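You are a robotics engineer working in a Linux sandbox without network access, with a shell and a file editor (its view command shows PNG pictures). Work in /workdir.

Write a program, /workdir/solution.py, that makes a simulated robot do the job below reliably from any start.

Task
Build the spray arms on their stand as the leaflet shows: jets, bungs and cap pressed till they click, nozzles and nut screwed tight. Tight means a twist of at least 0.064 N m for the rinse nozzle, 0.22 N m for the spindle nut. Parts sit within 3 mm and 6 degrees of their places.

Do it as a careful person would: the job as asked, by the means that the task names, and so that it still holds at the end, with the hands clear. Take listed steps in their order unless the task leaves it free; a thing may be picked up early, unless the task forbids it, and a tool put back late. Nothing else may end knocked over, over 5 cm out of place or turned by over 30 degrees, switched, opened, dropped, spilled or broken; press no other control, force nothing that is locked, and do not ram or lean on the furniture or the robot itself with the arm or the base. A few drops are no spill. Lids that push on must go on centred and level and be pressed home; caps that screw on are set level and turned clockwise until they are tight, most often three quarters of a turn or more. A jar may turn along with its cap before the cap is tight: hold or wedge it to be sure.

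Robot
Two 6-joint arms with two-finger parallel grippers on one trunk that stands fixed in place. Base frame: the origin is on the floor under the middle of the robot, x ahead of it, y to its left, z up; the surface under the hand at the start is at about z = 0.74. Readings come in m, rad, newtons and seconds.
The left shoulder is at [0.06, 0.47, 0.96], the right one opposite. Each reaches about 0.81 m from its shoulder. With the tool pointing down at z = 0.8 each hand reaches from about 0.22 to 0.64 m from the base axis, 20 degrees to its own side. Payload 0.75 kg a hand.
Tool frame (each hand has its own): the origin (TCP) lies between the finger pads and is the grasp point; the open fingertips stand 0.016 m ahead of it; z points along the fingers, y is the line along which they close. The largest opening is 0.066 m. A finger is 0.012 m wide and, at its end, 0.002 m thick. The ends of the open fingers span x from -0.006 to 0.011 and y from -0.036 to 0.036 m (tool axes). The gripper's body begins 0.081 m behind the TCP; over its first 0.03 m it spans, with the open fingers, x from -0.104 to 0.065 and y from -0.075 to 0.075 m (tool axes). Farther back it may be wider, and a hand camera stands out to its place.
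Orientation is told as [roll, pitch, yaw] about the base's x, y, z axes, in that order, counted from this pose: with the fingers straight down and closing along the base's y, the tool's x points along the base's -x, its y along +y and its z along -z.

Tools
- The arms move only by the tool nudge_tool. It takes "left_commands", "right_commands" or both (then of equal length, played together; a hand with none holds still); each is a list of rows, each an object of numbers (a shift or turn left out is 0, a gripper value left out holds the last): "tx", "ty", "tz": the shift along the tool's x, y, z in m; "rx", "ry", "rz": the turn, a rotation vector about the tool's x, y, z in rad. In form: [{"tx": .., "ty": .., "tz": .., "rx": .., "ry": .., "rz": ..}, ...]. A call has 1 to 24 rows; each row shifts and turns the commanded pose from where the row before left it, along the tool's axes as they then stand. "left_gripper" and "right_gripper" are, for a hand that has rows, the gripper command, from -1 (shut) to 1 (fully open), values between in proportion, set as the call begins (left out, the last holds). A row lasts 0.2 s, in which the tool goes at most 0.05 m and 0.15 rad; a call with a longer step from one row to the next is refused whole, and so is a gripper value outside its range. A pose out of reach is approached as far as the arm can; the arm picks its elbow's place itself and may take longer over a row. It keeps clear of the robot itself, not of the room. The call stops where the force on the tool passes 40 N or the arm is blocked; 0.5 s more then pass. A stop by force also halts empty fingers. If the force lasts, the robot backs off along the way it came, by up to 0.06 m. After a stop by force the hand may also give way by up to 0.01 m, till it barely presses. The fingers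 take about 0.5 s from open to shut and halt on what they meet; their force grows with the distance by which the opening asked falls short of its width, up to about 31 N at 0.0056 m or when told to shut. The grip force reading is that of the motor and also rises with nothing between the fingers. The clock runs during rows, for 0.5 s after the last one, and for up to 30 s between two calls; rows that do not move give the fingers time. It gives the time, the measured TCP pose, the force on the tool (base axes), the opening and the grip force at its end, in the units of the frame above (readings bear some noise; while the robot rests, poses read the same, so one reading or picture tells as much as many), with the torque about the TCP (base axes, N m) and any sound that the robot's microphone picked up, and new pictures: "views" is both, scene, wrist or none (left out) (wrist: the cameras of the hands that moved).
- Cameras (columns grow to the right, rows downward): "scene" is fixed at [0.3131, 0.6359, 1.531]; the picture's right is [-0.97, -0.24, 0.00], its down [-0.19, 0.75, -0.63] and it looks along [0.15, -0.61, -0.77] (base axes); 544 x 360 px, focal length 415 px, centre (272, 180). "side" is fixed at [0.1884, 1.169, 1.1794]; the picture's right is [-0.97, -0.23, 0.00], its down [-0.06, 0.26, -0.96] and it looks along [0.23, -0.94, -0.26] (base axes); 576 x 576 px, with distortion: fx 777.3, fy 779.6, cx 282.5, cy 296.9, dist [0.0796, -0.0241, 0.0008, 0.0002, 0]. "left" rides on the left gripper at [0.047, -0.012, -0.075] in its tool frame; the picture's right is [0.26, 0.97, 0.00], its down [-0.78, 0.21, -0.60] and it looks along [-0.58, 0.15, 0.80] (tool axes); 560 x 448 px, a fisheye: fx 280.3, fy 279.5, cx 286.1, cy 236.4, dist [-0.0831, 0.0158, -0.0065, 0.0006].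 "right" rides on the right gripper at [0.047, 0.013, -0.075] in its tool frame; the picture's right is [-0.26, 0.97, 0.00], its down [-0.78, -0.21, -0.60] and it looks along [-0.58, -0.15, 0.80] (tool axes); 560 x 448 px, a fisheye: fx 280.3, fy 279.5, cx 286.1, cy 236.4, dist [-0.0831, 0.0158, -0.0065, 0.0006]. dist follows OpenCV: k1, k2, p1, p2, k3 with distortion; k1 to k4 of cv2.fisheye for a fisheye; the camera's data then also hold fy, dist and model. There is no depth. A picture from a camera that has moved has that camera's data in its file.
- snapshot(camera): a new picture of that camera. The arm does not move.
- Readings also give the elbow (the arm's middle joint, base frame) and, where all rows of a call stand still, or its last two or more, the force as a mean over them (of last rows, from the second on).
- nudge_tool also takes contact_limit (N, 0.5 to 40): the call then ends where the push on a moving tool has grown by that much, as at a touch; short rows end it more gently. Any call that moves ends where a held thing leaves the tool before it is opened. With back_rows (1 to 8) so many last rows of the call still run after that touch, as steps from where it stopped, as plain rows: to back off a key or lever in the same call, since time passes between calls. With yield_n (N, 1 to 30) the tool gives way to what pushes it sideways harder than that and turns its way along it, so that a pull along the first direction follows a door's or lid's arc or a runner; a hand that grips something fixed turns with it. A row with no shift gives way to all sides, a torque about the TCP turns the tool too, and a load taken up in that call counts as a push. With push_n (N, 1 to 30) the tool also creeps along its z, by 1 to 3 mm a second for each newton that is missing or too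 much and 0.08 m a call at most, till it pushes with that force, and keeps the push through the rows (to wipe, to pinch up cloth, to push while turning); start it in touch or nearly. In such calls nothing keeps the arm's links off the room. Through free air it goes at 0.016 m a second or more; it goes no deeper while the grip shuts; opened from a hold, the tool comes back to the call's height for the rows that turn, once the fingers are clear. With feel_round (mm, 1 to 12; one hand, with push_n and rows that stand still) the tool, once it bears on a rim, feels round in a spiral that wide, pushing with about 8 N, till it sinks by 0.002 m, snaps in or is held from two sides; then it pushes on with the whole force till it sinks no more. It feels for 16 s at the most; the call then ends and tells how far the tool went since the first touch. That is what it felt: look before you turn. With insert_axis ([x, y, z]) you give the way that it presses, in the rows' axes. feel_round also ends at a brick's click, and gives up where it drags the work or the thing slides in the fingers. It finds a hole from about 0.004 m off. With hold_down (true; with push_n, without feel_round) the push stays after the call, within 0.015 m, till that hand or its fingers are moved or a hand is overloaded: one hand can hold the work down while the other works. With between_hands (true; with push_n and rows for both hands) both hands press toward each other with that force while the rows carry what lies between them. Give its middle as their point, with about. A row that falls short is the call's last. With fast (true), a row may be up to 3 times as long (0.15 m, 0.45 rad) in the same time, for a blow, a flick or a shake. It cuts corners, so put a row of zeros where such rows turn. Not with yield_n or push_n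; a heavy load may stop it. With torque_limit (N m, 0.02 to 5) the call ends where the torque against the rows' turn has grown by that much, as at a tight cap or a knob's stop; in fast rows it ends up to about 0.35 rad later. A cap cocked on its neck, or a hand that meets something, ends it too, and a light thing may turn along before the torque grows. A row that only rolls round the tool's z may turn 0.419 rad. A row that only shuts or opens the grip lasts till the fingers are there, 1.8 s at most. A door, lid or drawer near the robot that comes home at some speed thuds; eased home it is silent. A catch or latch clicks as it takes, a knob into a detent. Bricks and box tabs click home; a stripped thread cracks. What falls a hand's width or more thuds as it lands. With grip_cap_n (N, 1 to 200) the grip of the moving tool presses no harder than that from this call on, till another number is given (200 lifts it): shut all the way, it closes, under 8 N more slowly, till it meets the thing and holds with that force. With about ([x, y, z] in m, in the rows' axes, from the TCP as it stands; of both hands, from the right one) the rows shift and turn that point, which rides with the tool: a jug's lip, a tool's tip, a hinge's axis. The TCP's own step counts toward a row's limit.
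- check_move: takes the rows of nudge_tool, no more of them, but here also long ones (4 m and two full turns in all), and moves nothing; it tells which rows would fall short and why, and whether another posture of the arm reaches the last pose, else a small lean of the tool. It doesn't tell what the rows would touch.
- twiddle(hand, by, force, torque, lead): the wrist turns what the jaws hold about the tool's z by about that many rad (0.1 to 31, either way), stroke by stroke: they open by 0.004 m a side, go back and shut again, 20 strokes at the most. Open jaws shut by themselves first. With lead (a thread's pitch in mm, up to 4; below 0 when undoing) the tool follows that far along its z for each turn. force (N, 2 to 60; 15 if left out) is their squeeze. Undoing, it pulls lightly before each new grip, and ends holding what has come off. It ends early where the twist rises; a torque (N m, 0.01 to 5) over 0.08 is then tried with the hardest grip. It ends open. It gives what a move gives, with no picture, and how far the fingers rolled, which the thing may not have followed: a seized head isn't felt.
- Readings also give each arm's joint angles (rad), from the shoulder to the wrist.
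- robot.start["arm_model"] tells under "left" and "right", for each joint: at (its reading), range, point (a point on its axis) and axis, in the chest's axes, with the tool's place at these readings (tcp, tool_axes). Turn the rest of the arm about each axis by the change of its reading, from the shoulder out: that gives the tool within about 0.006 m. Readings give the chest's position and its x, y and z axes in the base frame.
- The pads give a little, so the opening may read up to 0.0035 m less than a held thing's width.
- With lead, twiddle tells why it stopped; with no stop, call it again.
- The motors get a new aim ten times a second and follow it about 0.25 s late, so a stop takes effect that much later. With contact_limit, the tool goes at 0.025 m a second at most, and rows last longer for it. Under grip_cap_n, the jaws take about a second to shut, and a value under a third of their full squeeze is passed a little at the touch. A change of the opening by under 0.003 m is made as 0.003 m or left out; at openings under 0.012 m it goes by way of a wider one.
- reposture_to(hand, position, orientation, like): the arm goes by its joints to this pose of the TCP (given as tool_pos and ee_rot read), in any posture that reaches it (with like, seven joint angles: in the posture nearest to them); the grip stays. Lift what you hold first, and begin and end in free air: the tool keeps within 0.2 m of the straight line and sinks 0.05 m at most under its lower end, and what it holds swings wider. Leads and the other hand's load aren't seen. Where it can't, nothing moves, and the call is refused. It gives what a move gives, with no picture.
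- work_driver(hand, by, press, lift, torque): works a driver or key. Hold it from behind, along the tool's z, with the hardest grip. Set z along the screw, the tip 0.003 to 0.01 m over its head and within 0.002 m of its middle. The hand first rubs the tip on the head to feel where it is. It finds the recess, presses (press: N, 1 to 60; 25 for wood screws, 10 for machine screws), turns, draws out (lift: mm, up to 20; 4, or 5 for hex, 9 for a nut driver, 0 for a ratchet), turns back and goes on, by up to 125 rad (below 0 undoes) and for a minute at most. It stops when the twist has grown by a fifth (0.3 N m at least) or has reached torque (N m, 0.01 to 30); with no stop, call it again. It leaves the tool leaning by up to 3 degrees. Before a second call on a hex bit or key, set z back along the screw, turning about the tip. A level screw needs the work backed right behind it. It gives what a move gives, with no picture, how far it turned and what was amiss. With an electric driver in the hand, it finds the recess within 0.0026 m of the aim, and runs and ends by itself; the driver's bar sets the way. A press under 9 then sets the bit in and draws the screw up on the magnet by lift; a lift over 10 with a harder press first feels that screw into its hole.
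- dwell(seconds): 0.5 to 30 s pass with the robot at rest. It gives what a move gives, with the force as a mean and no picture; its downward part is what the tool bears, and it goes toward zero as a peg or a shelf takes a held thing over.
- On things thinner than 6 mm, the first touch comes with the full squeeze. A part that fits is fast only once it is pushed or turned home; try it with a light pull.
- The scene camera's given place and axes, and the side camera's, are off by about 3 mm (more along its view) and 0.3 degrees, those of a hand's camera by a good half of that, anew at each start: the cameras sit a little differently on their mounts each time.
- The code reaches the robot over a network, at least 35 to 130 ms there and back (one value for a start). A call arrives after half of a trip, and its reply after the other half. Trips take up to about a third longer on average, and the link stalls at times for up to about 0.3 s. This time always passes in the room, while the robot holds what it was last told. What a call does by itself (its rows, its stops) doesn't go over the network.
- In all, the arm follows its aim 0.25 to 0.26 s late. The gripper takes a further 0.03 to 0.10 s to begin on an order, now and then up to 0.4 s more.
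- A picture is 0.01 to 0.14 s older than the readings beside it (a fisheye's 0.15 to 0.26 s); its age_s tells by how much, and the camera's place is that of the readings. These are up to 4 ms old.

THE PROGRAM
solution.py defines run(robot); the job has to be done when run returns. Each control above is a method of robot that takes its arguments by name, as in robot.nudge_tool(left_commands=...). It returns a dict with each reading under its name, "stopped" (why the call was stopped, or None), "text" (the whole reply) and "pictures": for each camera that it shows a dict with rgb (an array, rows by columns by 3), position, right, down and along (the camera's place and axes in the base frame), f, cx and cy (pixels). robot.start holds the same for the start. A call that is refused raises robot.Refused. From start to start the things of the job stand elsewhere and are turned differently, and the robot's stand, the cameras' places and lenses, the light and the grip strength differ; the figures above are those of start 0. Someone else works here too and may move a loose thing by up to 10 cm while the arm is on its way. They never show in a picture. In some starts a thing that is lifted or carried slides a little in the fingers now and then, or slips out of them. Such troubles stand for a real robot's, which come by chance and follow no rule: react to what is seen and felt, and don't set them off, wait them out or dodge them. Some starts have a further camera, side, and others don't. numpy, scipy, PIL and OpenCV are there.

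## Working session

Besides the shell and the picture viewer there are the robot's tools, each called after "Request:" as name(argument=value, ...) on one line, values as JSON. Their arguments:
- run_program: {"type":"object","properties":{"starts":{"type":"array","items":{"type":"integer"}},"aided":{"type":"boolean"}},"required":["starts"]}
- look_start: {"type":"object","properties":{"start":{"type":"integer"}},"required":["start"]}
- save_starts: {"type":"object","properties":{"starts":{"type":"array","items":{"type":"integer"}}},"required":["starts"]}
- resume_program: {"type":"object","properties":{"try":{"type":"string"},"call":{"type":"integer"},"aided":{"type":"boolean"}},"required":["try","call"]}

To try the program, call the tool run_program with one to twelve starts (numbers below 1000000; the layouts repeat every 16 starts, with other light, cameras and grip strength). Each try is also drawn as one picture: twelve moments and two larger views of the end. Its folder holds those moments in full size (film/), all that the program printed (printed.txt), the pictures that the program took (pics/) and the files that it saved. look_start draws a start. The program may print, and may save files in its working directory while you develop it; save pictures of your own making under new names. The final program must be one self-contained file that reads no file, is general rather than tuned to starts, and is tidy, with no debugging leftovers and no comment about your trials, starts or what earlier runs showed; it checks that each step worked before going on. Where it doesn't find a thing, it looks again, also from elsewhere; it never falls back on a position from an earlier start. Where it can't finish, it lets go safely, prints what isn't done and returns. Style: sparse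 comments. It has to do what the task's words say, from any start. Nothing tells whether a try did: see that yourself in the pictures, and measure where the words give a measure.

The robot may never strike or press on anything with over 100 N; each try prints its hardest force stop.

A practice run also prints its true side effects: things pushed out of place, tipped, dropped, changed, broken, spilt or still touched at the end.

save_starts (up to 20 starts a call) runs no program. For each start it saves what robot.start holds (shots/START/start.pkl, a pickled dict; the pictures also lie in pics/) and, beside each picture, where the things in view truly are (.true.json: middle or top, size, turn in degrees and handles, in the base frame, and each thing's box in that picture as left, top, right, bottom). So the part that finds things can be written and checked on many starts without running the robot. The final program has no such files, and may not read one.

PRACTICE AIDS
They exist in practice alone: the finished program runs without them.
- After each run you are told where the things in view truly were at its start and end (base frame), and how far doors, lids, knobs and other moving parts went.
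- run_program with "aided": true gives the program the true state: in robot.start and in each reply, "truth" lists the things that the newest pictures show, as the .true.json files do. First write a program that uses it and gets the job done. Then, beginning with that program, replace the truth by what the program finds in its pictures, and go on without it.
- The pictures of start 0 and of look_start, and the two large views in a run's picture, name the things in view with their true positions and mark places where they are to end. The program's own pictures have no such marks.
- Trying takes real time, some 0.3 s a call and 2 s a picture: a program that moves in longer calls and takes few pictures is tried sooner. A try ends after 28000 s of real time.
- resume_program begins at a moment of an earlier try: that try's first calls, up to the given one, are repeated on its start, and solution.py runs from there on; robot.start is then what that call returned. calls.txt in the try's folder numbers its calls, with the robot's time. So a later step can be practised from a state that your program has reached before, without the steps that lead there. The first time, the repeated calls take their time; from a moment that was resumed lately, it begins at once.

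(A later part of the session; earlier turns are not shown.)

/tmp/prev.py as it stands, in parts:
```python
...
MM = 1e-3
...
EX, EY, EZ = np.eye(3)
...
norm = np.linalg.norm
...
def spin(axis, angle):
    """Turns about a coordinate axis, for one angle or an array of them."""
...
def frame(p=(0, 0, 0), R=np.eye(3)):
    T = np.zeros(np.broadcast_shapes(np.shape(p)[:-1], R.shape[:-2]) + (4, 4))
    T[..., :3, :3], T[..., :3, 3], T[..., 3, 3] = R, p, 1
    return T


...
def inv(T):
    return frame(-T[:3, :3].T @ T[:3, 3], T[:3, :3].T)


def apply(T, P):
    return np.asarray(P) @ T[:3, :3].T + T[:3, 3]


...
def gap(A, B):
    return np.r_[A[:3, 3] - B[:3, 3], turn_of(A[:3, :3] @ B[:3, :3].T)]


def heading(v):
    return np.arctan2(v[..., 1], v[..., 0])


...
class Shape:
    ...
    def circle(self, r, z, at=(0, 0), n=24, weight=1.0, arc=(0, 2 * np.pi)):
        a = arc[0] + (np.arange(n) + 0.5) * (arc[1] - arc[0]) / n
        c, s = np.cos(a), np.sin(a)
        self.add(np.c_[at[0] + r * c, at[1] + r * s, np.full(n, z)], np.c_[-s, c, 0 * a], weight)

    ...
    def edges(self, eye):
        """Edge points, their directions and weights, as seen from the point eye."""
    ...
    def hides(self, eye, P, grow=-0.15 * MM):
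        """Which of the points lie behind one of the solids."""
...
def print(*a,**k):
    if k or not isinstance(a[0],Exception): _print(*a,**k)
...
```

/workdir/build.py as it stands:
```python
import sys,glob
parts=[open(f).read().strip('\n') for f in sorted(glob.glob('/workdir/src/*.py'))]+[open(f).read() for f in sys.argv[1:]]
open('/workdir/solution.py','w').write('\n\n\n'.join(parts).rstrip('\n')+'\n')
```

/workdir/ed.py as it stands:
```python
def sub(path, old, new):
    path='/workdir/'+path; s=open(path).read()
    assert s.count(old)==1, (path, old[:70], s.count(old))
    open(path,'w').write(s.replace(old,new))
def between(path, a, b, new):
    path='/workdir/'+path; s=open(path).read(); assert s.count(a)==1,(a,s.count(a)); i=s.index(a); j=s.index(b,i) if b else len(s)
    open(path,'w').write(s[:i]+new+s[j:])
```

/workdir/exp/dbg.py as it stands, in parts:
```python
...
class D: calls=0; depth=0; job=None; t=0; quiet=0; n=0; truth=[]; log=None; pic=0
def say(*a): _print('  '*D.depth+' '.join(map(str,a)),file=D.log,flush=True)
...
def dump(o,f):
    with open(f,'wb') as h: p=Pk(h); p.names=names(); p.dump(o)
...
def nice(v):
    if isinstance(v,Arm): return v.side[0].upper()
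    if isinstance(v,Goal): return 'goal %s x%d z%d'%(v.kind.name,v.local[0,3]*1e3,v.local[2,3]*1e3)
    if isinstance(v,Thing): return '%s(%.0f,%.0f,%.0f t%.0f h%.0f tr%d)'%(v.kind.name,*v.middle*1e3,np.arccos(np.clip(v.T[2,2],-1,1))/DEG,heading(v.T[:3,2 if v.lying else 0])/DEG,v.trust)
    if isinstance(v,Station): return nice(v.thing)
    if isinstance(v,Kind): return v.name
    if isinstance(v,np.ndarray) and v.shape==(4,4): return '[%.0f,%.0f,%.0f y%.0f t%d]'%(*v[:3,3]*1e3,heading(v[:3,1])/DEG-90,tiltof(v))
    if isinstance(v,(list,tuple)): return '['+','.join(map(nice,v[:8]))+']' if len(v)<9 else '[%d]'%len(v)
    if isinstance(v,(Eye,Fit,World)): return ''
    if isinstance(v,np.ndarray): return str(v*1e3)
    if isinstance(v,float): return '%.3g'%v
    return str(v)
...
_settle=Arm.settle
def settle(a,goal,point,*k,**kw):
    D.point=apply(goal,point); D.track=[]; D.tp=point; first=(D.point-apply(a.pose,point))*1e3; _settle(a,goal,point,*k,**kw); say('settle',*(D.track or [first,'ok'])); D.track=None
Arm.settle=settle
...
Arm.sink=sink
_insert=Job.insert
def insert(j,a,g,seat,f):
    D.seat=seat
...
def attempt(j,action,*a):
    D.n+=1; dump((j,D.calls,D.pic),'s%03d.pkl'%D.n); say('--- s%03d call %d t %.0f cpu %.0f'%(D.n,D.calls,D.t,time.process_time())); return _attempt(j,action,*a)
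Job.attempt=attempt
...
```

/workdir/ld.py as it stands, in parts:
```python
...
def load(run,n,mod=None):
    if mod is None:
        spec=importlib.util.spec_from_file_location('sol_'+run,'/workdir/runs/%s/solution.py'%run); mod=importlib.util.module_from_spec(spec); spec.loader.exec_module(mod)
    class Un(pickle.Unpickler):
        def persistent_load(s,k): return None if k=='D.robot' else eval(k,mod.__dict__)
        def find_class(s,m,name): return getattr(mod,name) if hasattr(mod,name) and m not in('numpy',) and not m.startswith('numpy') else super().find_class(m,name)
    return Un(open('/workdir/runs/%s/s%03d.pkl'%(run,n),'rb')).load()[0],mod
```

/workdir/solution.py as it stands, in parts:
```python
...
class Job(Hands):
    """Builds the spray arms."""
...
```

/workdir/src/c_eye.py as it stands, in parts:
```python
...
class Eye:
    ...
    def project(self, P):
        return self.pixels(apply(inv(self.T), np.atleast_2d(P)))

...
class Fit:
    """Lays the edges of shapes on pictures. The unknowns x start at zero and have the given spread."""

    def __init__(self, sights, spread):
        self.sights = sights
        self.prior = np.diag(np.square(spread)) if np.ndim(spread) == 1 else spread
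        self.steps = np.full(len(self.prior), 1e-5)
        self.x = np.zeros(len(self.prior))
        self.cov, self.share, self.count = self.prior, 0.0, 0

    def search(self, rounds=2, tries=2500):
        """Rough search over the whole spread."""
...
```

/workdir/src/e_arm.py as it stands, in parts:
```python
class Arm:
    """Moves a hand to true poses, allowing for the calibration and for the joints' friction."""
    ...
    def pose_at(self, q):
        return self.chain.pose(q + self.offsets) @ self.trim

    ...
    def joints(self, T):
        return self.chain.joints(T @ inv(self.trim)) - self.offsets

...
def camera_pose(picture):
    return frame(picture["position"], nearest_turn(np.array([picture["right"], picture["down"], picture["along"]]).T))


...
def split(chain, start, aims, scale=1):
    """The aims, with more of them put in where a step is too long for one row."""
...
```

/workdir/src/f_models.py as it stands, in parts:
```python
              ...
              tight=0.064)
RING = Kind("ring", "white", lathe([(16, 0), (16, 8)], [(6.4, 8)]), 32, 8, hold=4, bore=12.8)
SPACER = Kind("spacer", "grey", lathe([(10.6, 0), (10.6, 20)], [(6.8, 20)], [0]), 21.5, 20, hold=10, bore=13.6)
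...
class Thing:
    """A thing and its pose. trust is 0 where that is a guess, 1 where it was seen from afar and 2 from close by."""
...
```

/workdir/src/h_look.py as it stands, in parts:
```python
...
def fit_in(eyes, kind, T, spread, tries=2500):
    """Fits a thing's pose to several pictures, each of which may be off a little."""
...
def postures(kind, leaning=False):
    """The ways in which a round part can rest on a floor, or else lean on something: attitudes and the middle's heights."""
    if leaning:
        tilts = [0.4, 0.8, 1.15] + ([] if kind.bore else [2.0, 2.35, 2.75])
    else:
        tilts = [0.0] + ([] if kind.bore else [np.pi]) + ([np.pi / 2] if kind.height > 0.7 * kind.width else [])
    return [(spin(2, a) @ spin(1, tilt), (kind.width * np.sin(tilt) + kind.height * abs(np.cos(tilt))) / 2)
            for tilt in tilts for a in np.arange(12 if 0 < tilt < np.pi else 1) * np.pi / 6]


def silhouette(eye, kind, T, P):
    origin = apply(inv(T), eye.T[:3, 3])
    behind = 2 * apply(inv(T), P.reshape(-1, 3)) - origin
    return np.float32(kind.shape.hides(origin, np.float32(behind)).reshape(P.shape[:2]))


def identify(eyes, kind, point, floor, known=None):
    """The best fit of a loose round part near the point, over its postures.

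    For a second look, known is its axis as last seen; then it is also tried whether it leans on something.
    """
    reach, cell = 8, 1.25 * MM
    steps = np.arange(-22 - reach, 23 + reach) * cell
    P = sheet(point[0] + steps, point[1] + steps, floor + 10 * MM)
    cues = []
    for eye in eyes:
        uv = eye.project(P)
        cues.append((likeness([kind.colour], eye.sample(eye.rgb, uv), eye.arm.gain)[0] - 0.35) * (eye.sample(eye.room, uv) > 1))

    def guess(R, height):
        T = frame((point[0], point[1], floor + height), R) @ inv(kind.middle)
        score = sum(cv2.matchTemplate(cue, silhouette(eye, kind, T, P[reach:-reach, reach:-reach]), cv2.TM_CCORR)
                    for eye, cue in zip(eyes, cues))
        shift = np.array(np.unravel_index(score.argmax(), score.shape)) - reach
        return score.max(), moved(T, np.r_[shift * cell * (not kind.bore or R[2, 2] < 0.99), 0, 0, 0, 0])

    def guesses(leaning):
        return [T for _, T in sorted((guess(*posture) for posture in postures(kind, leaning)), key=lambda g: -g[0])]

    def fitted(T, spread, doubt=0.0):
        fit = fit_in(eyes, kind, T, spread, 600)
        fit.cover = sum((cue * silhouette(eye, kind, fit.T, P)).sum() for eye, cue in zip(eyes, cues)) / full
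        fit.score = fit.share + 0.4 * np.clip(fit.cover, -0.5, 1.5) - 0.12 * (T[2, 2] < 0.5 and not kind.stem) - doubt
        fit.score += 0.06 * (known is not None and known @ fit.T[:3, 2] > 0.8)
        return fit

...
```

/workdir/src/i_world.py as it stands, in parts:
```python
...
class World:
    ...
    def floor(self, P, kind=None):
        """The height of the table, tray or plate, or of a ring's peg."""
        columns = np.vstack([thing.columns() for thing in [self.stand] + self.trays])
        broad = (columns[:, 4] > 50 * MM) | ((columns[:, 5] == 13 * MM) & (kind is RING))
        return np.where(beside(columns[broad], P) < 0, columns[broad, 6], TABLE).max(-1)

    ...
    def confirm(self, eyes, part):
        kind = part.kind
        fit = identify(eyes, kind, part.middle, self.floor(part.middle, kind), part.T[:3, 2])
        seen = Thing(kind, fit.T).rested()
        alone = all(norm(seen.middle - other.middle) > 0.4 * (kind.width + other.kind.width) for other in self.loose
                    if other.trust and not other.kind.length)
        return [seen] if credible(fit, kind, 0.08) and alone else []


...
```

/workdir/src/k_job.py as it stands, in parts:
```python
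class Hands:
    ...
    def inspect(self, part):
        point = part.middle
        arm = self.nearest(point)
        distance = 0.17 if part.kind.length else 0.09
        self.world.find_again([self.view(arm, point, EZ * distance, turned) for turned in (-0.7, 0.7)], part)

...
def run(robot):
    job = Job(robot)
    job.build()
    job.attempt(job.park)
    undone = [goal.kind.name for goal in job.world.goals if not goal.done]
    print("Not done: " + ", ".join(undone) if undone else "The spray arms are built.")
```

```bash
cd /workdir && for s in 8 15; do grep -n "^--- \|ring" runs/028_start$s/log.txt | grep -B1 "ring" | grep -v "^--$" | sed -n '7,34p' | cut -c1-130; echo; done
```

```text
50:  examine R goal ring x0 z24  @61 169s
1030:--- s060 call 877 t 1994 cpu 139
1031:pick R ring(489,-173,753 t0 h0 tr1) 1  @877 1994s
1034:--- s061 call 879 t 2002 cpu 139
1035:inspect ring(489,-173,753 t0 h0 tr0)  @879 2002s
1037:--- s062 call 881 t 2011 cpu 141
1040:  cap(608,-256,751 t0 h0 tr1) nut(618,-108,746 t0 h-0 tr1) ring(719,297,746 t0 h-0 tr0)
1041:examine L goal ring x0 z84  @902 2091s
1052:--- s063 call 906 t 2120 cpu 157
1053:inspect ring(719,297,746 t0 h-0 tr0)  @906 2120s
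1055:--- s064 call 908 t 2129 cpu 158
1059:examine L goal ring x0 z84  @929 2206s
1070:--- s065 call 934 t 2233 cpu 170
1073:  cap(607,-256,751 t0 h-0 tr1) nut(617,-109,747 t0 h-0 tr1) ring(718,297,746 t0 h0 tr0)
1074:examine L goal ring x0 z84  @955 2311s
1085:--- s066 call 960 t 2340 cpu 181
1086:inspect ring(718,297,746 t0 h0 tr0)  @960 2340s
1088:--- s067 call 962 t 2349 cpu 181
1092:examine L goal ring x0 z84  @983 2425s
1103:--- s068 call 988 t 2451 cpu 192
1106:  cap(607,-256,751 t0 h0 tr1) nut(617,-108,747 t0 h-0 tr1) ring(369,-594,744 t7 h-0 tr0)
1107:examine L goal ring x0 z84  @1009 2530s
1118:--- s069 call 1014 t 2559 cpu 203
1119:END ['ring', 'nut', 'cap'] 2562.9

60:  examine R goal ring x0 z24  @72 177s
908:--- s041 call 784 t 1711 cpu 103
909:pick R ring(539,-323,752 t0 h-0 tr1) 0  @784 1711s
913:  !! Trouble the fingers missed the ring
916:--- s042 call 793 t 1728 cpu 104
917:inspect ring(541,-320,748 t0 h0 tr0)  @793 1728s
919:--- s043 call 795 t 1735 cpu 105
922:  cap(597,-380,750 t0 h-0 tr1) nut(733,-320,746 t0 h-0 tr1) ring(644,507,745 t10 h0 tr0)
923:examine R goal ring x0 z84  @815 1812s
934:--- s044 call 820 t 1843 cpu 116
935:inspect ring(644,507,745 t10 h0 tr0)  @820 1843s
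937:--- s045 call 823 t 1855 cpu 116
941:examine R goal ring x0 z84  @844 1932s
952:--- s046 call 848 t 1958 cpu 127
955:  cap(597,-380,750 t0 h-0 tr1) nut(733,-320,746 t0 h-0 tr1) ring(643,507,745 t12 h-0 tr0)
956:examine R goal ring x0 z84  @869 2039s
967:--- s047 call 874 t 2074 cpu 143
968:inspect ring(643,507,745 t12 h-0 tr0)  @874 2074s
970:--- s048 call 877 t 2087 cpu 144
973:  cap(598,-380,750 t0 h-0 tr1) nut(733,-320,746 t0 h-0 tr1) ring(544,-317,755 t0 h0 tr0)
974:examine R goal ring x0 z84  @897 2163s
985:--- s049 call 901 t 2189 cpu 156
986:inspect ring(544,-317,755 t0 h0 tr0)  @901 2189s
988:--- s050 call 903 t 2200 cpu 158
992:examine R goal ring x0 z84  @923 2278s
1003:--- s051 call 928 t 2309 cpu 170
1004:END ['ring', 'nut', 'cap'] 2312.9
```

```bash
cd /workdir && cat runs/028_start8/pics/$(ls runs/028_start8/pics | grep right.json | tail -1) | tr -d ' \n' | cut -c1-700; echo; sed -n '879,882p' runs/028_start8/calls.txt; cat > off.py <<'E'
import json,glob,re,ld,numpy as np,cv2,importlib.util,subprocess
def module():
    subprocess.run('cat src/[a-y]*.py > /tmp/cur.py',shell=True,cwd='/workdir')
    spec=importlib.util.spec_from_file_location('cur','/tmp/cur.py'); m=importlib.util.module_from_spec(spec); spec.loader.exec_module(m); return m
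def pics(run):
    fs=[f for f in glob.glob(f'/workdir/runs/{run}/pics/*.json') if re.search('_(left|right).json',f)]
    return sorted(fs,key=lambda f:int(f.split('/')[-1].split('_')[0]))
def eye(m,job,f,opening=0.066):
    side=re.search('_(left|right)',f).group(1); arm=job.arms[side=='right']; d=json.load(open(f)); d0=json.load(open(f.rsplit('/',1)[0]+f'/000_{side}.json'))
    def pic(d,f): 
        p=dict(d); p['rgb']=cv2.imread(f[:-4]+'png')[:,:,::-1].copy(); return p
    a0=m.camera_pose(d0); return arm,pic(d,f),a0
E
head -c 600 runs/028_start8/pics/000_right.json | tr -d ' \n'; echo; ls runs/028_start8/pics | grep png | sort -n | tail -150 | head -24 | tr '\n' ' '; cat src/g_cal.py | sed -n '1,30p'
```

```text
{"position":[0.3483,-0.2221,0.998],"right":[0.6425,0.7661,0.0171],"down":[0.6807,-0.5808,0.4465],"along":[0.352,-0.2752,-0.8946],"f":280.3,"cx":286.1,"cy":236.4,"fy":279.5,"dist":[-0.0831,0.0158,-0.0065,0.0006],"model":"fisheye","age_s":0.194}

879 2002.0 s nudge_tool
880 2006.2 s nudge_tool
881 2011.0 s nudge_tool
882 2015.6 s nudge_tool
{"position":[0.2929,-0.0828,1.0597],"right":[0.2516,0.9677,-0.0125],"down":[0.7832,-0.1961,0.5901],"along":[0.5686,-0.1583,-0.8072],"f":280.3,"cx":286.1,"cy":236.4,"fy":279.5,"dist":[-0.0831,0.0158,-0.0065,0.0006],"model":"fisheye","age_s":0.221}
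530_right.png 542_right.png 554_right.png 565_right.png 575_right.png 596_right.png 608_right.png 620_right.png 630_right.png 695_right.png 699_right.png 703_right.png 704_right.png 711_right.png 713_right.png 766_right.png 768_right.png 771_right.png 772_right.png 776_right.png 777_right.png 778_right.png 782_right.png 784_right.png def fit_mount(arm, eyes):
    """Finds the camera's true place on the tool from the fingers' edges."""
    nominal, shape, sights = arm.mount, finger_shape(), []
    for eye in eyes:
        eye.mask([])
        for side in (-1, 1):
            finger = frame(EY * side * eye.opening / 2, np.diag([1.0, side, 1.0]))
            sights.append(Sight(eye, shape, lambda x, F=finger: inv(moved(nominal, x)) @ F))
    fit = Fit(sights, [2 * MM] * 3 + [0.002] * 3).search().refine()
    arm.mount = moved(nominal, fit.x)
    return fit.share


def cross_matrix(v):
    return np.cross(np.eye(3), v)


class Calibration:
    """Finds both arms' joint offsets, and the places of marks that rest on the table, from sightings of these."""

    ARM = [0.025, 0.025, 0.025, 0.05, 0.05, 0.05] + [0.7 * MM] * 3 + [0.004] * 3
    NOISE = np.diag([0.6 * MM] * 3 + [0.002] * 3) ** 2

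    def __init__(self, arms):
        self.arms, self.marks, self.sightings = arms, [], []
        self.x, self.mean, self.spread = np.zeros(24), np.zeros(24), np.array(self.ARM * 2)
        self.cov = np.diag(self.spread ** 2)

    def add_mark(self, thing, spread):
        self.marks.append(thing)
```

```bash
cd /workdir && cat > off.py <<'E'
import json,glob,re,ld,pickle,numpy as np,cv2,importlib.util,subprocess
def module():
    subprocess.run('cat src/[a-y]*.py > /tmp/cur.py',shell=True,cwd='/workdir')
    spec=importlib.util.spec_from_file_location('cur','/tmp/cur.py'); m=importlib.util.module_from_spec(spec); spec.loader.exec_module(m); return m
class Fake:
    def __init__(s,start): s.start=start
def replay(run,n,m=None,after=0):
    """job at state n whose travel returns the recorded picture nearest to the goal"""
    m=m or module(); job,_=ld.load(run,n,m); st=pickle.load(open('/workdir/shots/0/start.pkl','rb'))
    nominal={s:m.Arm(Fake(st),s).mount for s in('left','right')}; P=[]
    for f in glob.glob(f'/workdir/runs/{run}/pics/*.json'):
        g=re.search(r'/(\d+)_(left|right)',f)
        if g and int(g.group(1))>after:
            d=json.load(open(f)); arm=job.arms[g.group(2)=='right']; q=arm.chain.joints(m.camera_pose(d)@m.inv(nominal[arm.side])); P.append((int(g.group(1)),arm,q,arm.pose_at(q),d,f))
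    def eye(p,opening):
        k,arm,q,T,d,f=p; d=dict(d,rgb=cv2.imread(f[:-4]+'png')[:,:,::-1].copy()); arm.q=q; arm.opening=opening; arm.reply={'pictures':{arm.side:d}}; e=arm.eye(); e.k_pic=k; return e
    def travel(arm,goal,opening=None,look=True):
        cost=lambda p:np.linalg.norm(m.gap(p[3],goal)*[1,1,1,.1,.1,.1])+1e-6*p[0]
        p=min((p for p in P if p[1] is arm),key=cost); print('   pic',p[0],'off %.1f'%(cost(p)*1e3)); job.eyes.append(eye(p,opening or arm.opening)); return job.eyes[-1]
    job.travel=travel; job.eyes=[]; job.pic=lambda k,o=.066:eye([p for p in P if p[0]==k][0],o); return job,m
def nice(m,v): return '%s(%.0f,%.0f,%.0f t%.0f h%.0f tr%d)'%(v.kind.name,*v.middle*1e3,np.arccos(np.clip(v.T[2,2],-1,1))/m.DEG,m.heading(v.T[:3,2])/m.DEG,v.trust)
def draw(m,eye,thing,size=300):
    o=m.apply(m.inv(thing.T),eye.T[:3,3]); P=thing.kind.shape.edges(o)[0]; P=P[~thing.kind.shape.hides(o,P)]; U=eye.project(m.apply(thing.T,P)); c=U.mean(0).astype(int); r=55
    im=np.pad(eye.rgb,((r,r),(r,r),(0,0)))[c[1]:c[1]+2*r,c[0]:c[0]+2*r,::-1]; s=size/2/r; im=cv2.resize(im,(size,size),interpolation=cv2.INTER_CUBIC)
    for uv in U: cv2.circle(im,tuple(np.round((uv-c+r+.5)*s).astype(int).tolist()),1,(0,230,0),-1)
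    return im
E
cat > t1.py <<'E'
from off import *
import time
m=module(); ims=[]
for run,n in(('028_start8',61),('028_start15',42)):
    job,m=replay(run,n,m,700); w=job.world
    part=[p for p in w.loose if not p.trust][0]; t0=time.time(); k=len(w.loose); job.inspect(part); print(nice(m,part),'->',[nice(m,p) for p in w.loose[k-1:]],time.time()-t0)
    f=m.identify(job.eyes,part.kind,part.middle,w.floor(part.middle,part.kind),part.T[:3,2]); th=m.Thing(part.kind,f.T); print(f.share,f.cover,f.count,nice(m,th))
    ims+=[draw(m,e,th) for e in job.eyes]
cv2.imwrite('/tmp/a.png',np.hstack(ims))
E
python3 t1.py
```

```text
   pic 944 off 2.3
   pic 945 off 3.8
ring(489,-173,753 t0 h-157 tr0) -> [] 2.518144130706787
0.5470085470085471 0.29386127 64 ring(481,-176,765 t74 h33 tr1)
   pic 857 off 2.3
   pic 858 off 3.4
ring(541,-320,748 t0 h-155 tr0) -> ['ring(541,-317,755 t33 h53 tr2)'] 0.8393185138702393
0.9139072847682119 0.58932483 138 ring(541,-317,755 t33 h53 tr1)
```

View /tmp/a.png

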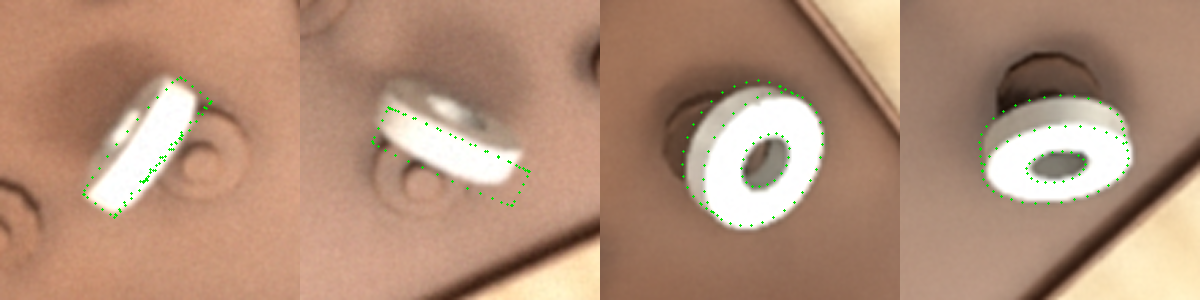

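```bash
cd /workdir && python3 - <<'E'
from ed import *
H,W='src/h_look.py','src/i_world.py'
between(H,'def identify(','    reach, cell','''def identify(eyes, kind, point, floor, known=None, leaning=False):
    """The best fit of a loose round part near the point, over its postures; known is its axis as last seen."""
''')
sub(H,'reach, cell = 8, 1.25 * MM','reach, cell = 14 if leaning else 8, 1.25 * MM')
between(H,'    def guesses(leaning):',None,'''    def fitted(T, spread):
        fit = fit_in(eyes, kind, T, spread, 600)
        fit.cover = sum((cue * silhouette(eye, kind, fit.T, P)).sum() for eye, cue in zip(eyes, cues)) / full
        fit.score = fit.share + 0.4 * np.clip(fit.cover, -0.5, 1.5) - 0.12 * (T[2, 2] < 0.5 and not kind.stem and not leaning)
        fit.score += 0.06 * (known is not None and known @ fit.T[:3, 2] > 0.8) - 0.06 * leaning
        return fit

    def best(fits):
        return max(fits, key=lambda fit: fit.score)

    guesses = [T for _, T in sorted((guess(*posture) for posture in postures(kind, leaning)), key=lambda g: -g[0])]
    standing, lying = ([T for T in guesses if (abs(T[2, 2]) > 0.5) == up] for up in (True, False))
    full = 1 + 0.65 * sum((silhouette(eye, kind, standing[0], P) * (cue != 0)).sum() for eye, cue in zip(eyes, cues))
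    if leaning:
        return best(fitted(T, (3 * MM,) * 3 + (0.15,) * 3) for T in guesses[:6])
    shift = (3 * MM if kind.bore else 2 * MM,) * 2 + (1.3 * MM,)
    fits = [fitted(T, shift + (0.1, 0.1, 0.2)) for T in lying[:2]]
    if kind.stem:
        head = frame(EZ * (kind.height + kind.stem) / 2)
        fits.append(fitted(best(fits).T @ head @ frame(R=spin(0, np.pi)) @ inv(head), shift + (0.1, 0.1, 0.2)))
    return best(fits + [fitted(T, shift + (0.06, 0.06, 0.001)) for T in standing])
''')
between(W,'        kind = part.kind\n        fit = identify','        seen = Thing','''        kind, point = part.kind, part.middle
        fit = identify(eyes, kind, point, self.floor(point, kind), part.T[:3, 2])
        if fit.share < 0.72:
            fit = max(fit, identify(eyes, kind, point, self.floor(point), leaning=True), key=lambda fit: fit.score)
''')
E
sed -i 's/f=m.identify(job.eyes,part.kind,part.middle,w.floor(part.middle,part.kind),part.T\[:3,2\])/f=m.identify(job.eyes,part.kind,part.middle,w.floor(part.middle),None,True)/' t1.py; python3 t1.py
```

```text
   pic 944 off 2.3
   pic 945 off 3.8
ring(489,-173,753 t0 h-157 tr0) -> ['ring(484,-178,760 t74 h34 tr2)'] 1.3730711936950684
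0.6050420168067226 0.40582114 72 ring(484,-178,760 t74 h34 tr1)
   pic 857 off 2.3
   pic 858 off 3.4
ring(541,-320,748 t0 h-155 tr0) -> ['ring(542,-317,754 t33 h54 tr2)'] 0.8214366436004639
0.9333333333333333 0.7656034 140 ring(542,-317,754 t33 h54 tr1)
```

View /tmp/a.png

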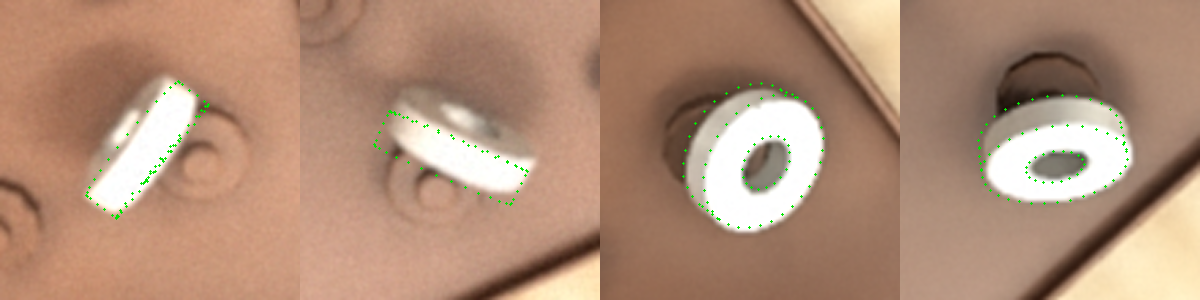

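```bash
cd /workdir && python3 - <<'E'
from ed import *
H='src/h_look.py'
sub(H,'''        return best(fitted(T, (3 * MM,) * 3 + (0.15,) * 3) for T in guesses[:6])
''','''        alike = itertools.groupby(sorted(guesses, key=lambda T: round(T[2, 2], 2)), lambda T: round(T[2, 2], 2))
        return best(fitted(T, (3 * MM,) * 3 + (0.15,) * 3) for _, some in alike for T in list(some)[:4])
''')
E
python3 t1.py
```

```text
   pic 944 off 2.3
   pic 945 off 3.8
ring(489,-173,753 t0 h-157 tr0) -> ['ring(484,-178,760 t74 h34 tr2)'] 1.1449816226959229
0.6050420168067226 0.40582114 72 ring(484,-178,760 t74 h34 tr1)
   pic 857 off 2.3
   pic 858 off 3.4
ring(541,-320,748 t0 h-155 tr0) -> ['ring(542,-317,754 t33 h54 tr2)'] 1.1004111766815186
0.9333333333333333 0.7656034 140 ring(542,-317,754 t33 h54 tr1)
```

View /tmp/a.png

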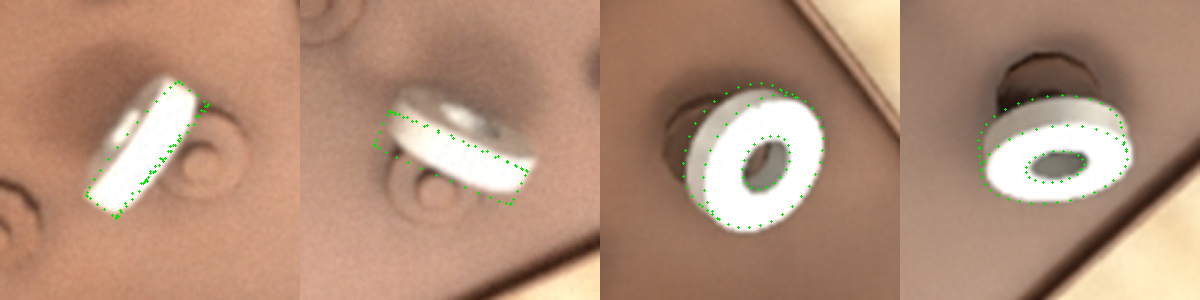

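```bash
cd /workdir && python3 - <<'E'
from ed import *
H='src/h_look.py'
sub(H,'tilts = [0.4, 0.8, 1.15] + ([] if kind.bore else [2.0, 2.35, 2.75])','tilts = np.arange(1, 5 if kind.bore else 8) * np.pi / 8')
E
python3 t1.py
```

```text
   pic 944 off 2.3
   pic 945 off 3.8
ring(489,-173,753 t0 h-157 tr0) -> ['ring(481,-180,759 t90 h33 tr2)'] 1.3969030380249023
0.7699115044247787 0.43879643 87 ring(481,-180,759 t88 h33 tr1)
   pic 857 off 2.3
   pic 858 off 3.4
ring(541,-320,748 t0 h-155 tr0) -> ['ring(542,-317,754 t33 h54 tr2)'] 1.389411449432373
0.9333333333333333 0.7542857 140 ring(542,-317,754 t33 h54 tr1)
```

View /tmp/a.png

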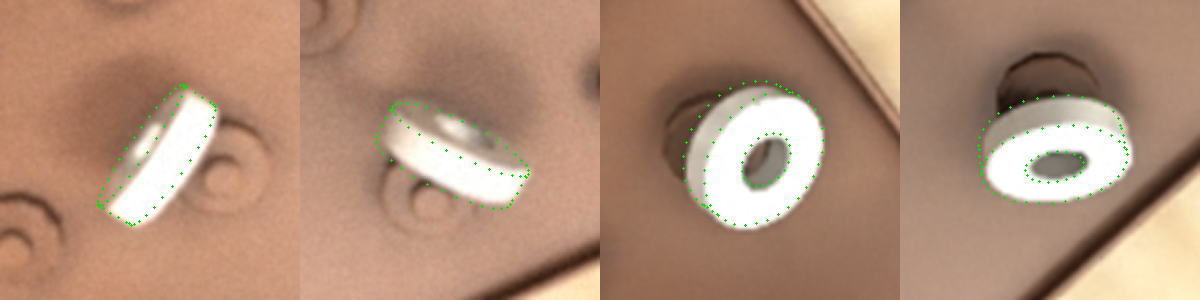

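```bash
cd /workdir && python3 - <<'E'
from ed import *
sub('src/f_models.py','[(16, 0), (16, 8)], [(6.4, 8)])','[(16, 0), (16, 8)], [(6.4, 8), (6.4, 0)])')
sub('exp/dbg.py',"    D.n+=1; dump(","    if D.t>2800: raise RuntimeError('time cap')\n    D.n+=1; dump(")
sub('exp/dbg.py',"_insert=Job.insert\n","""_work=Arm.work_in
def work_in(a,point,f):
    _work(a,point,f)
    if D.seat is not None: say('worked',apply(inv(D.seat)@a.pose,point)*1e3)
Arm.work_in=work_in
_insert=Job.insert
""")
sub('exp/dbg.py',"_settle(a,goal,point,*k,**kw); say('settle',*(D.track or [first,'ok'])); D.track=None","\n    try: _settle(a,goal,point,*k,**kw)\n    finally: say('settle',*(D.track or [first,'ok'])); D.track=None")
E
python3 build.py exp/dbg.py && python3 - <<'E'
import importlib.util,ast,builtins,symtable
src=open('/workdir/solution.py').read(); spec=importlib.util.spec_from_file_location('s','/workdir/solution.py'); m=importlib.util.module_from_spec(spec); spec.loader.exec_module(m)
def walk(t):
    for s in t.get_symbols():
        if s.is_global() and s.is_referenced() and not hasattr(m,s.get_name()) and not hasattr(builtins,s.get_name()): print('undefined',s.get_name(),t.get_name())
    for c in t.get_children(): walk(c)
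walk(symtable.symtable(src,'s','exec'))
E
cat > chk.py <<'E'
import importlib.util,builtins,symtable
src=open('/workdir/solution.py').read(); spec=importlib.util.spec_from_file_location('s','/workdir/solution.py'); m=importlib.util.module_from_spec(spec); spec.loader.exec_module(m)
def walk(t):
    for s in t.get_symbols():
        if s.is_global() and s.is_referenced() and not hasattr(m,s.get_name()) and not hasattr(builtins,s.get_name()): print('undefined',s.get_name(),t.get_name())
    for c in t.get_children(): walk(c)
walk(symtable.symtable(src,'s','exec')); print('checked',max(map(len,src.split('\n'))))
E
grep -n "holding" src/*.py
```

```text
undefined y top
undefined x top
undefined z top
undefined piece top
src/e_arm.py:36:    def holding(self):
src/j_plan.py:51:    """Numbers the ways of holding a part, by its axis in the tool's frame. The last two hold it by its ends."""
src/k_job.py:183:        if not arm.holding or not -4.5 * MM < arm.opening - width < 3 * MM:
src/k_job.py:192:        if arm.holding:
src/k_job.py:222:        if self.held and arm.holding:
```

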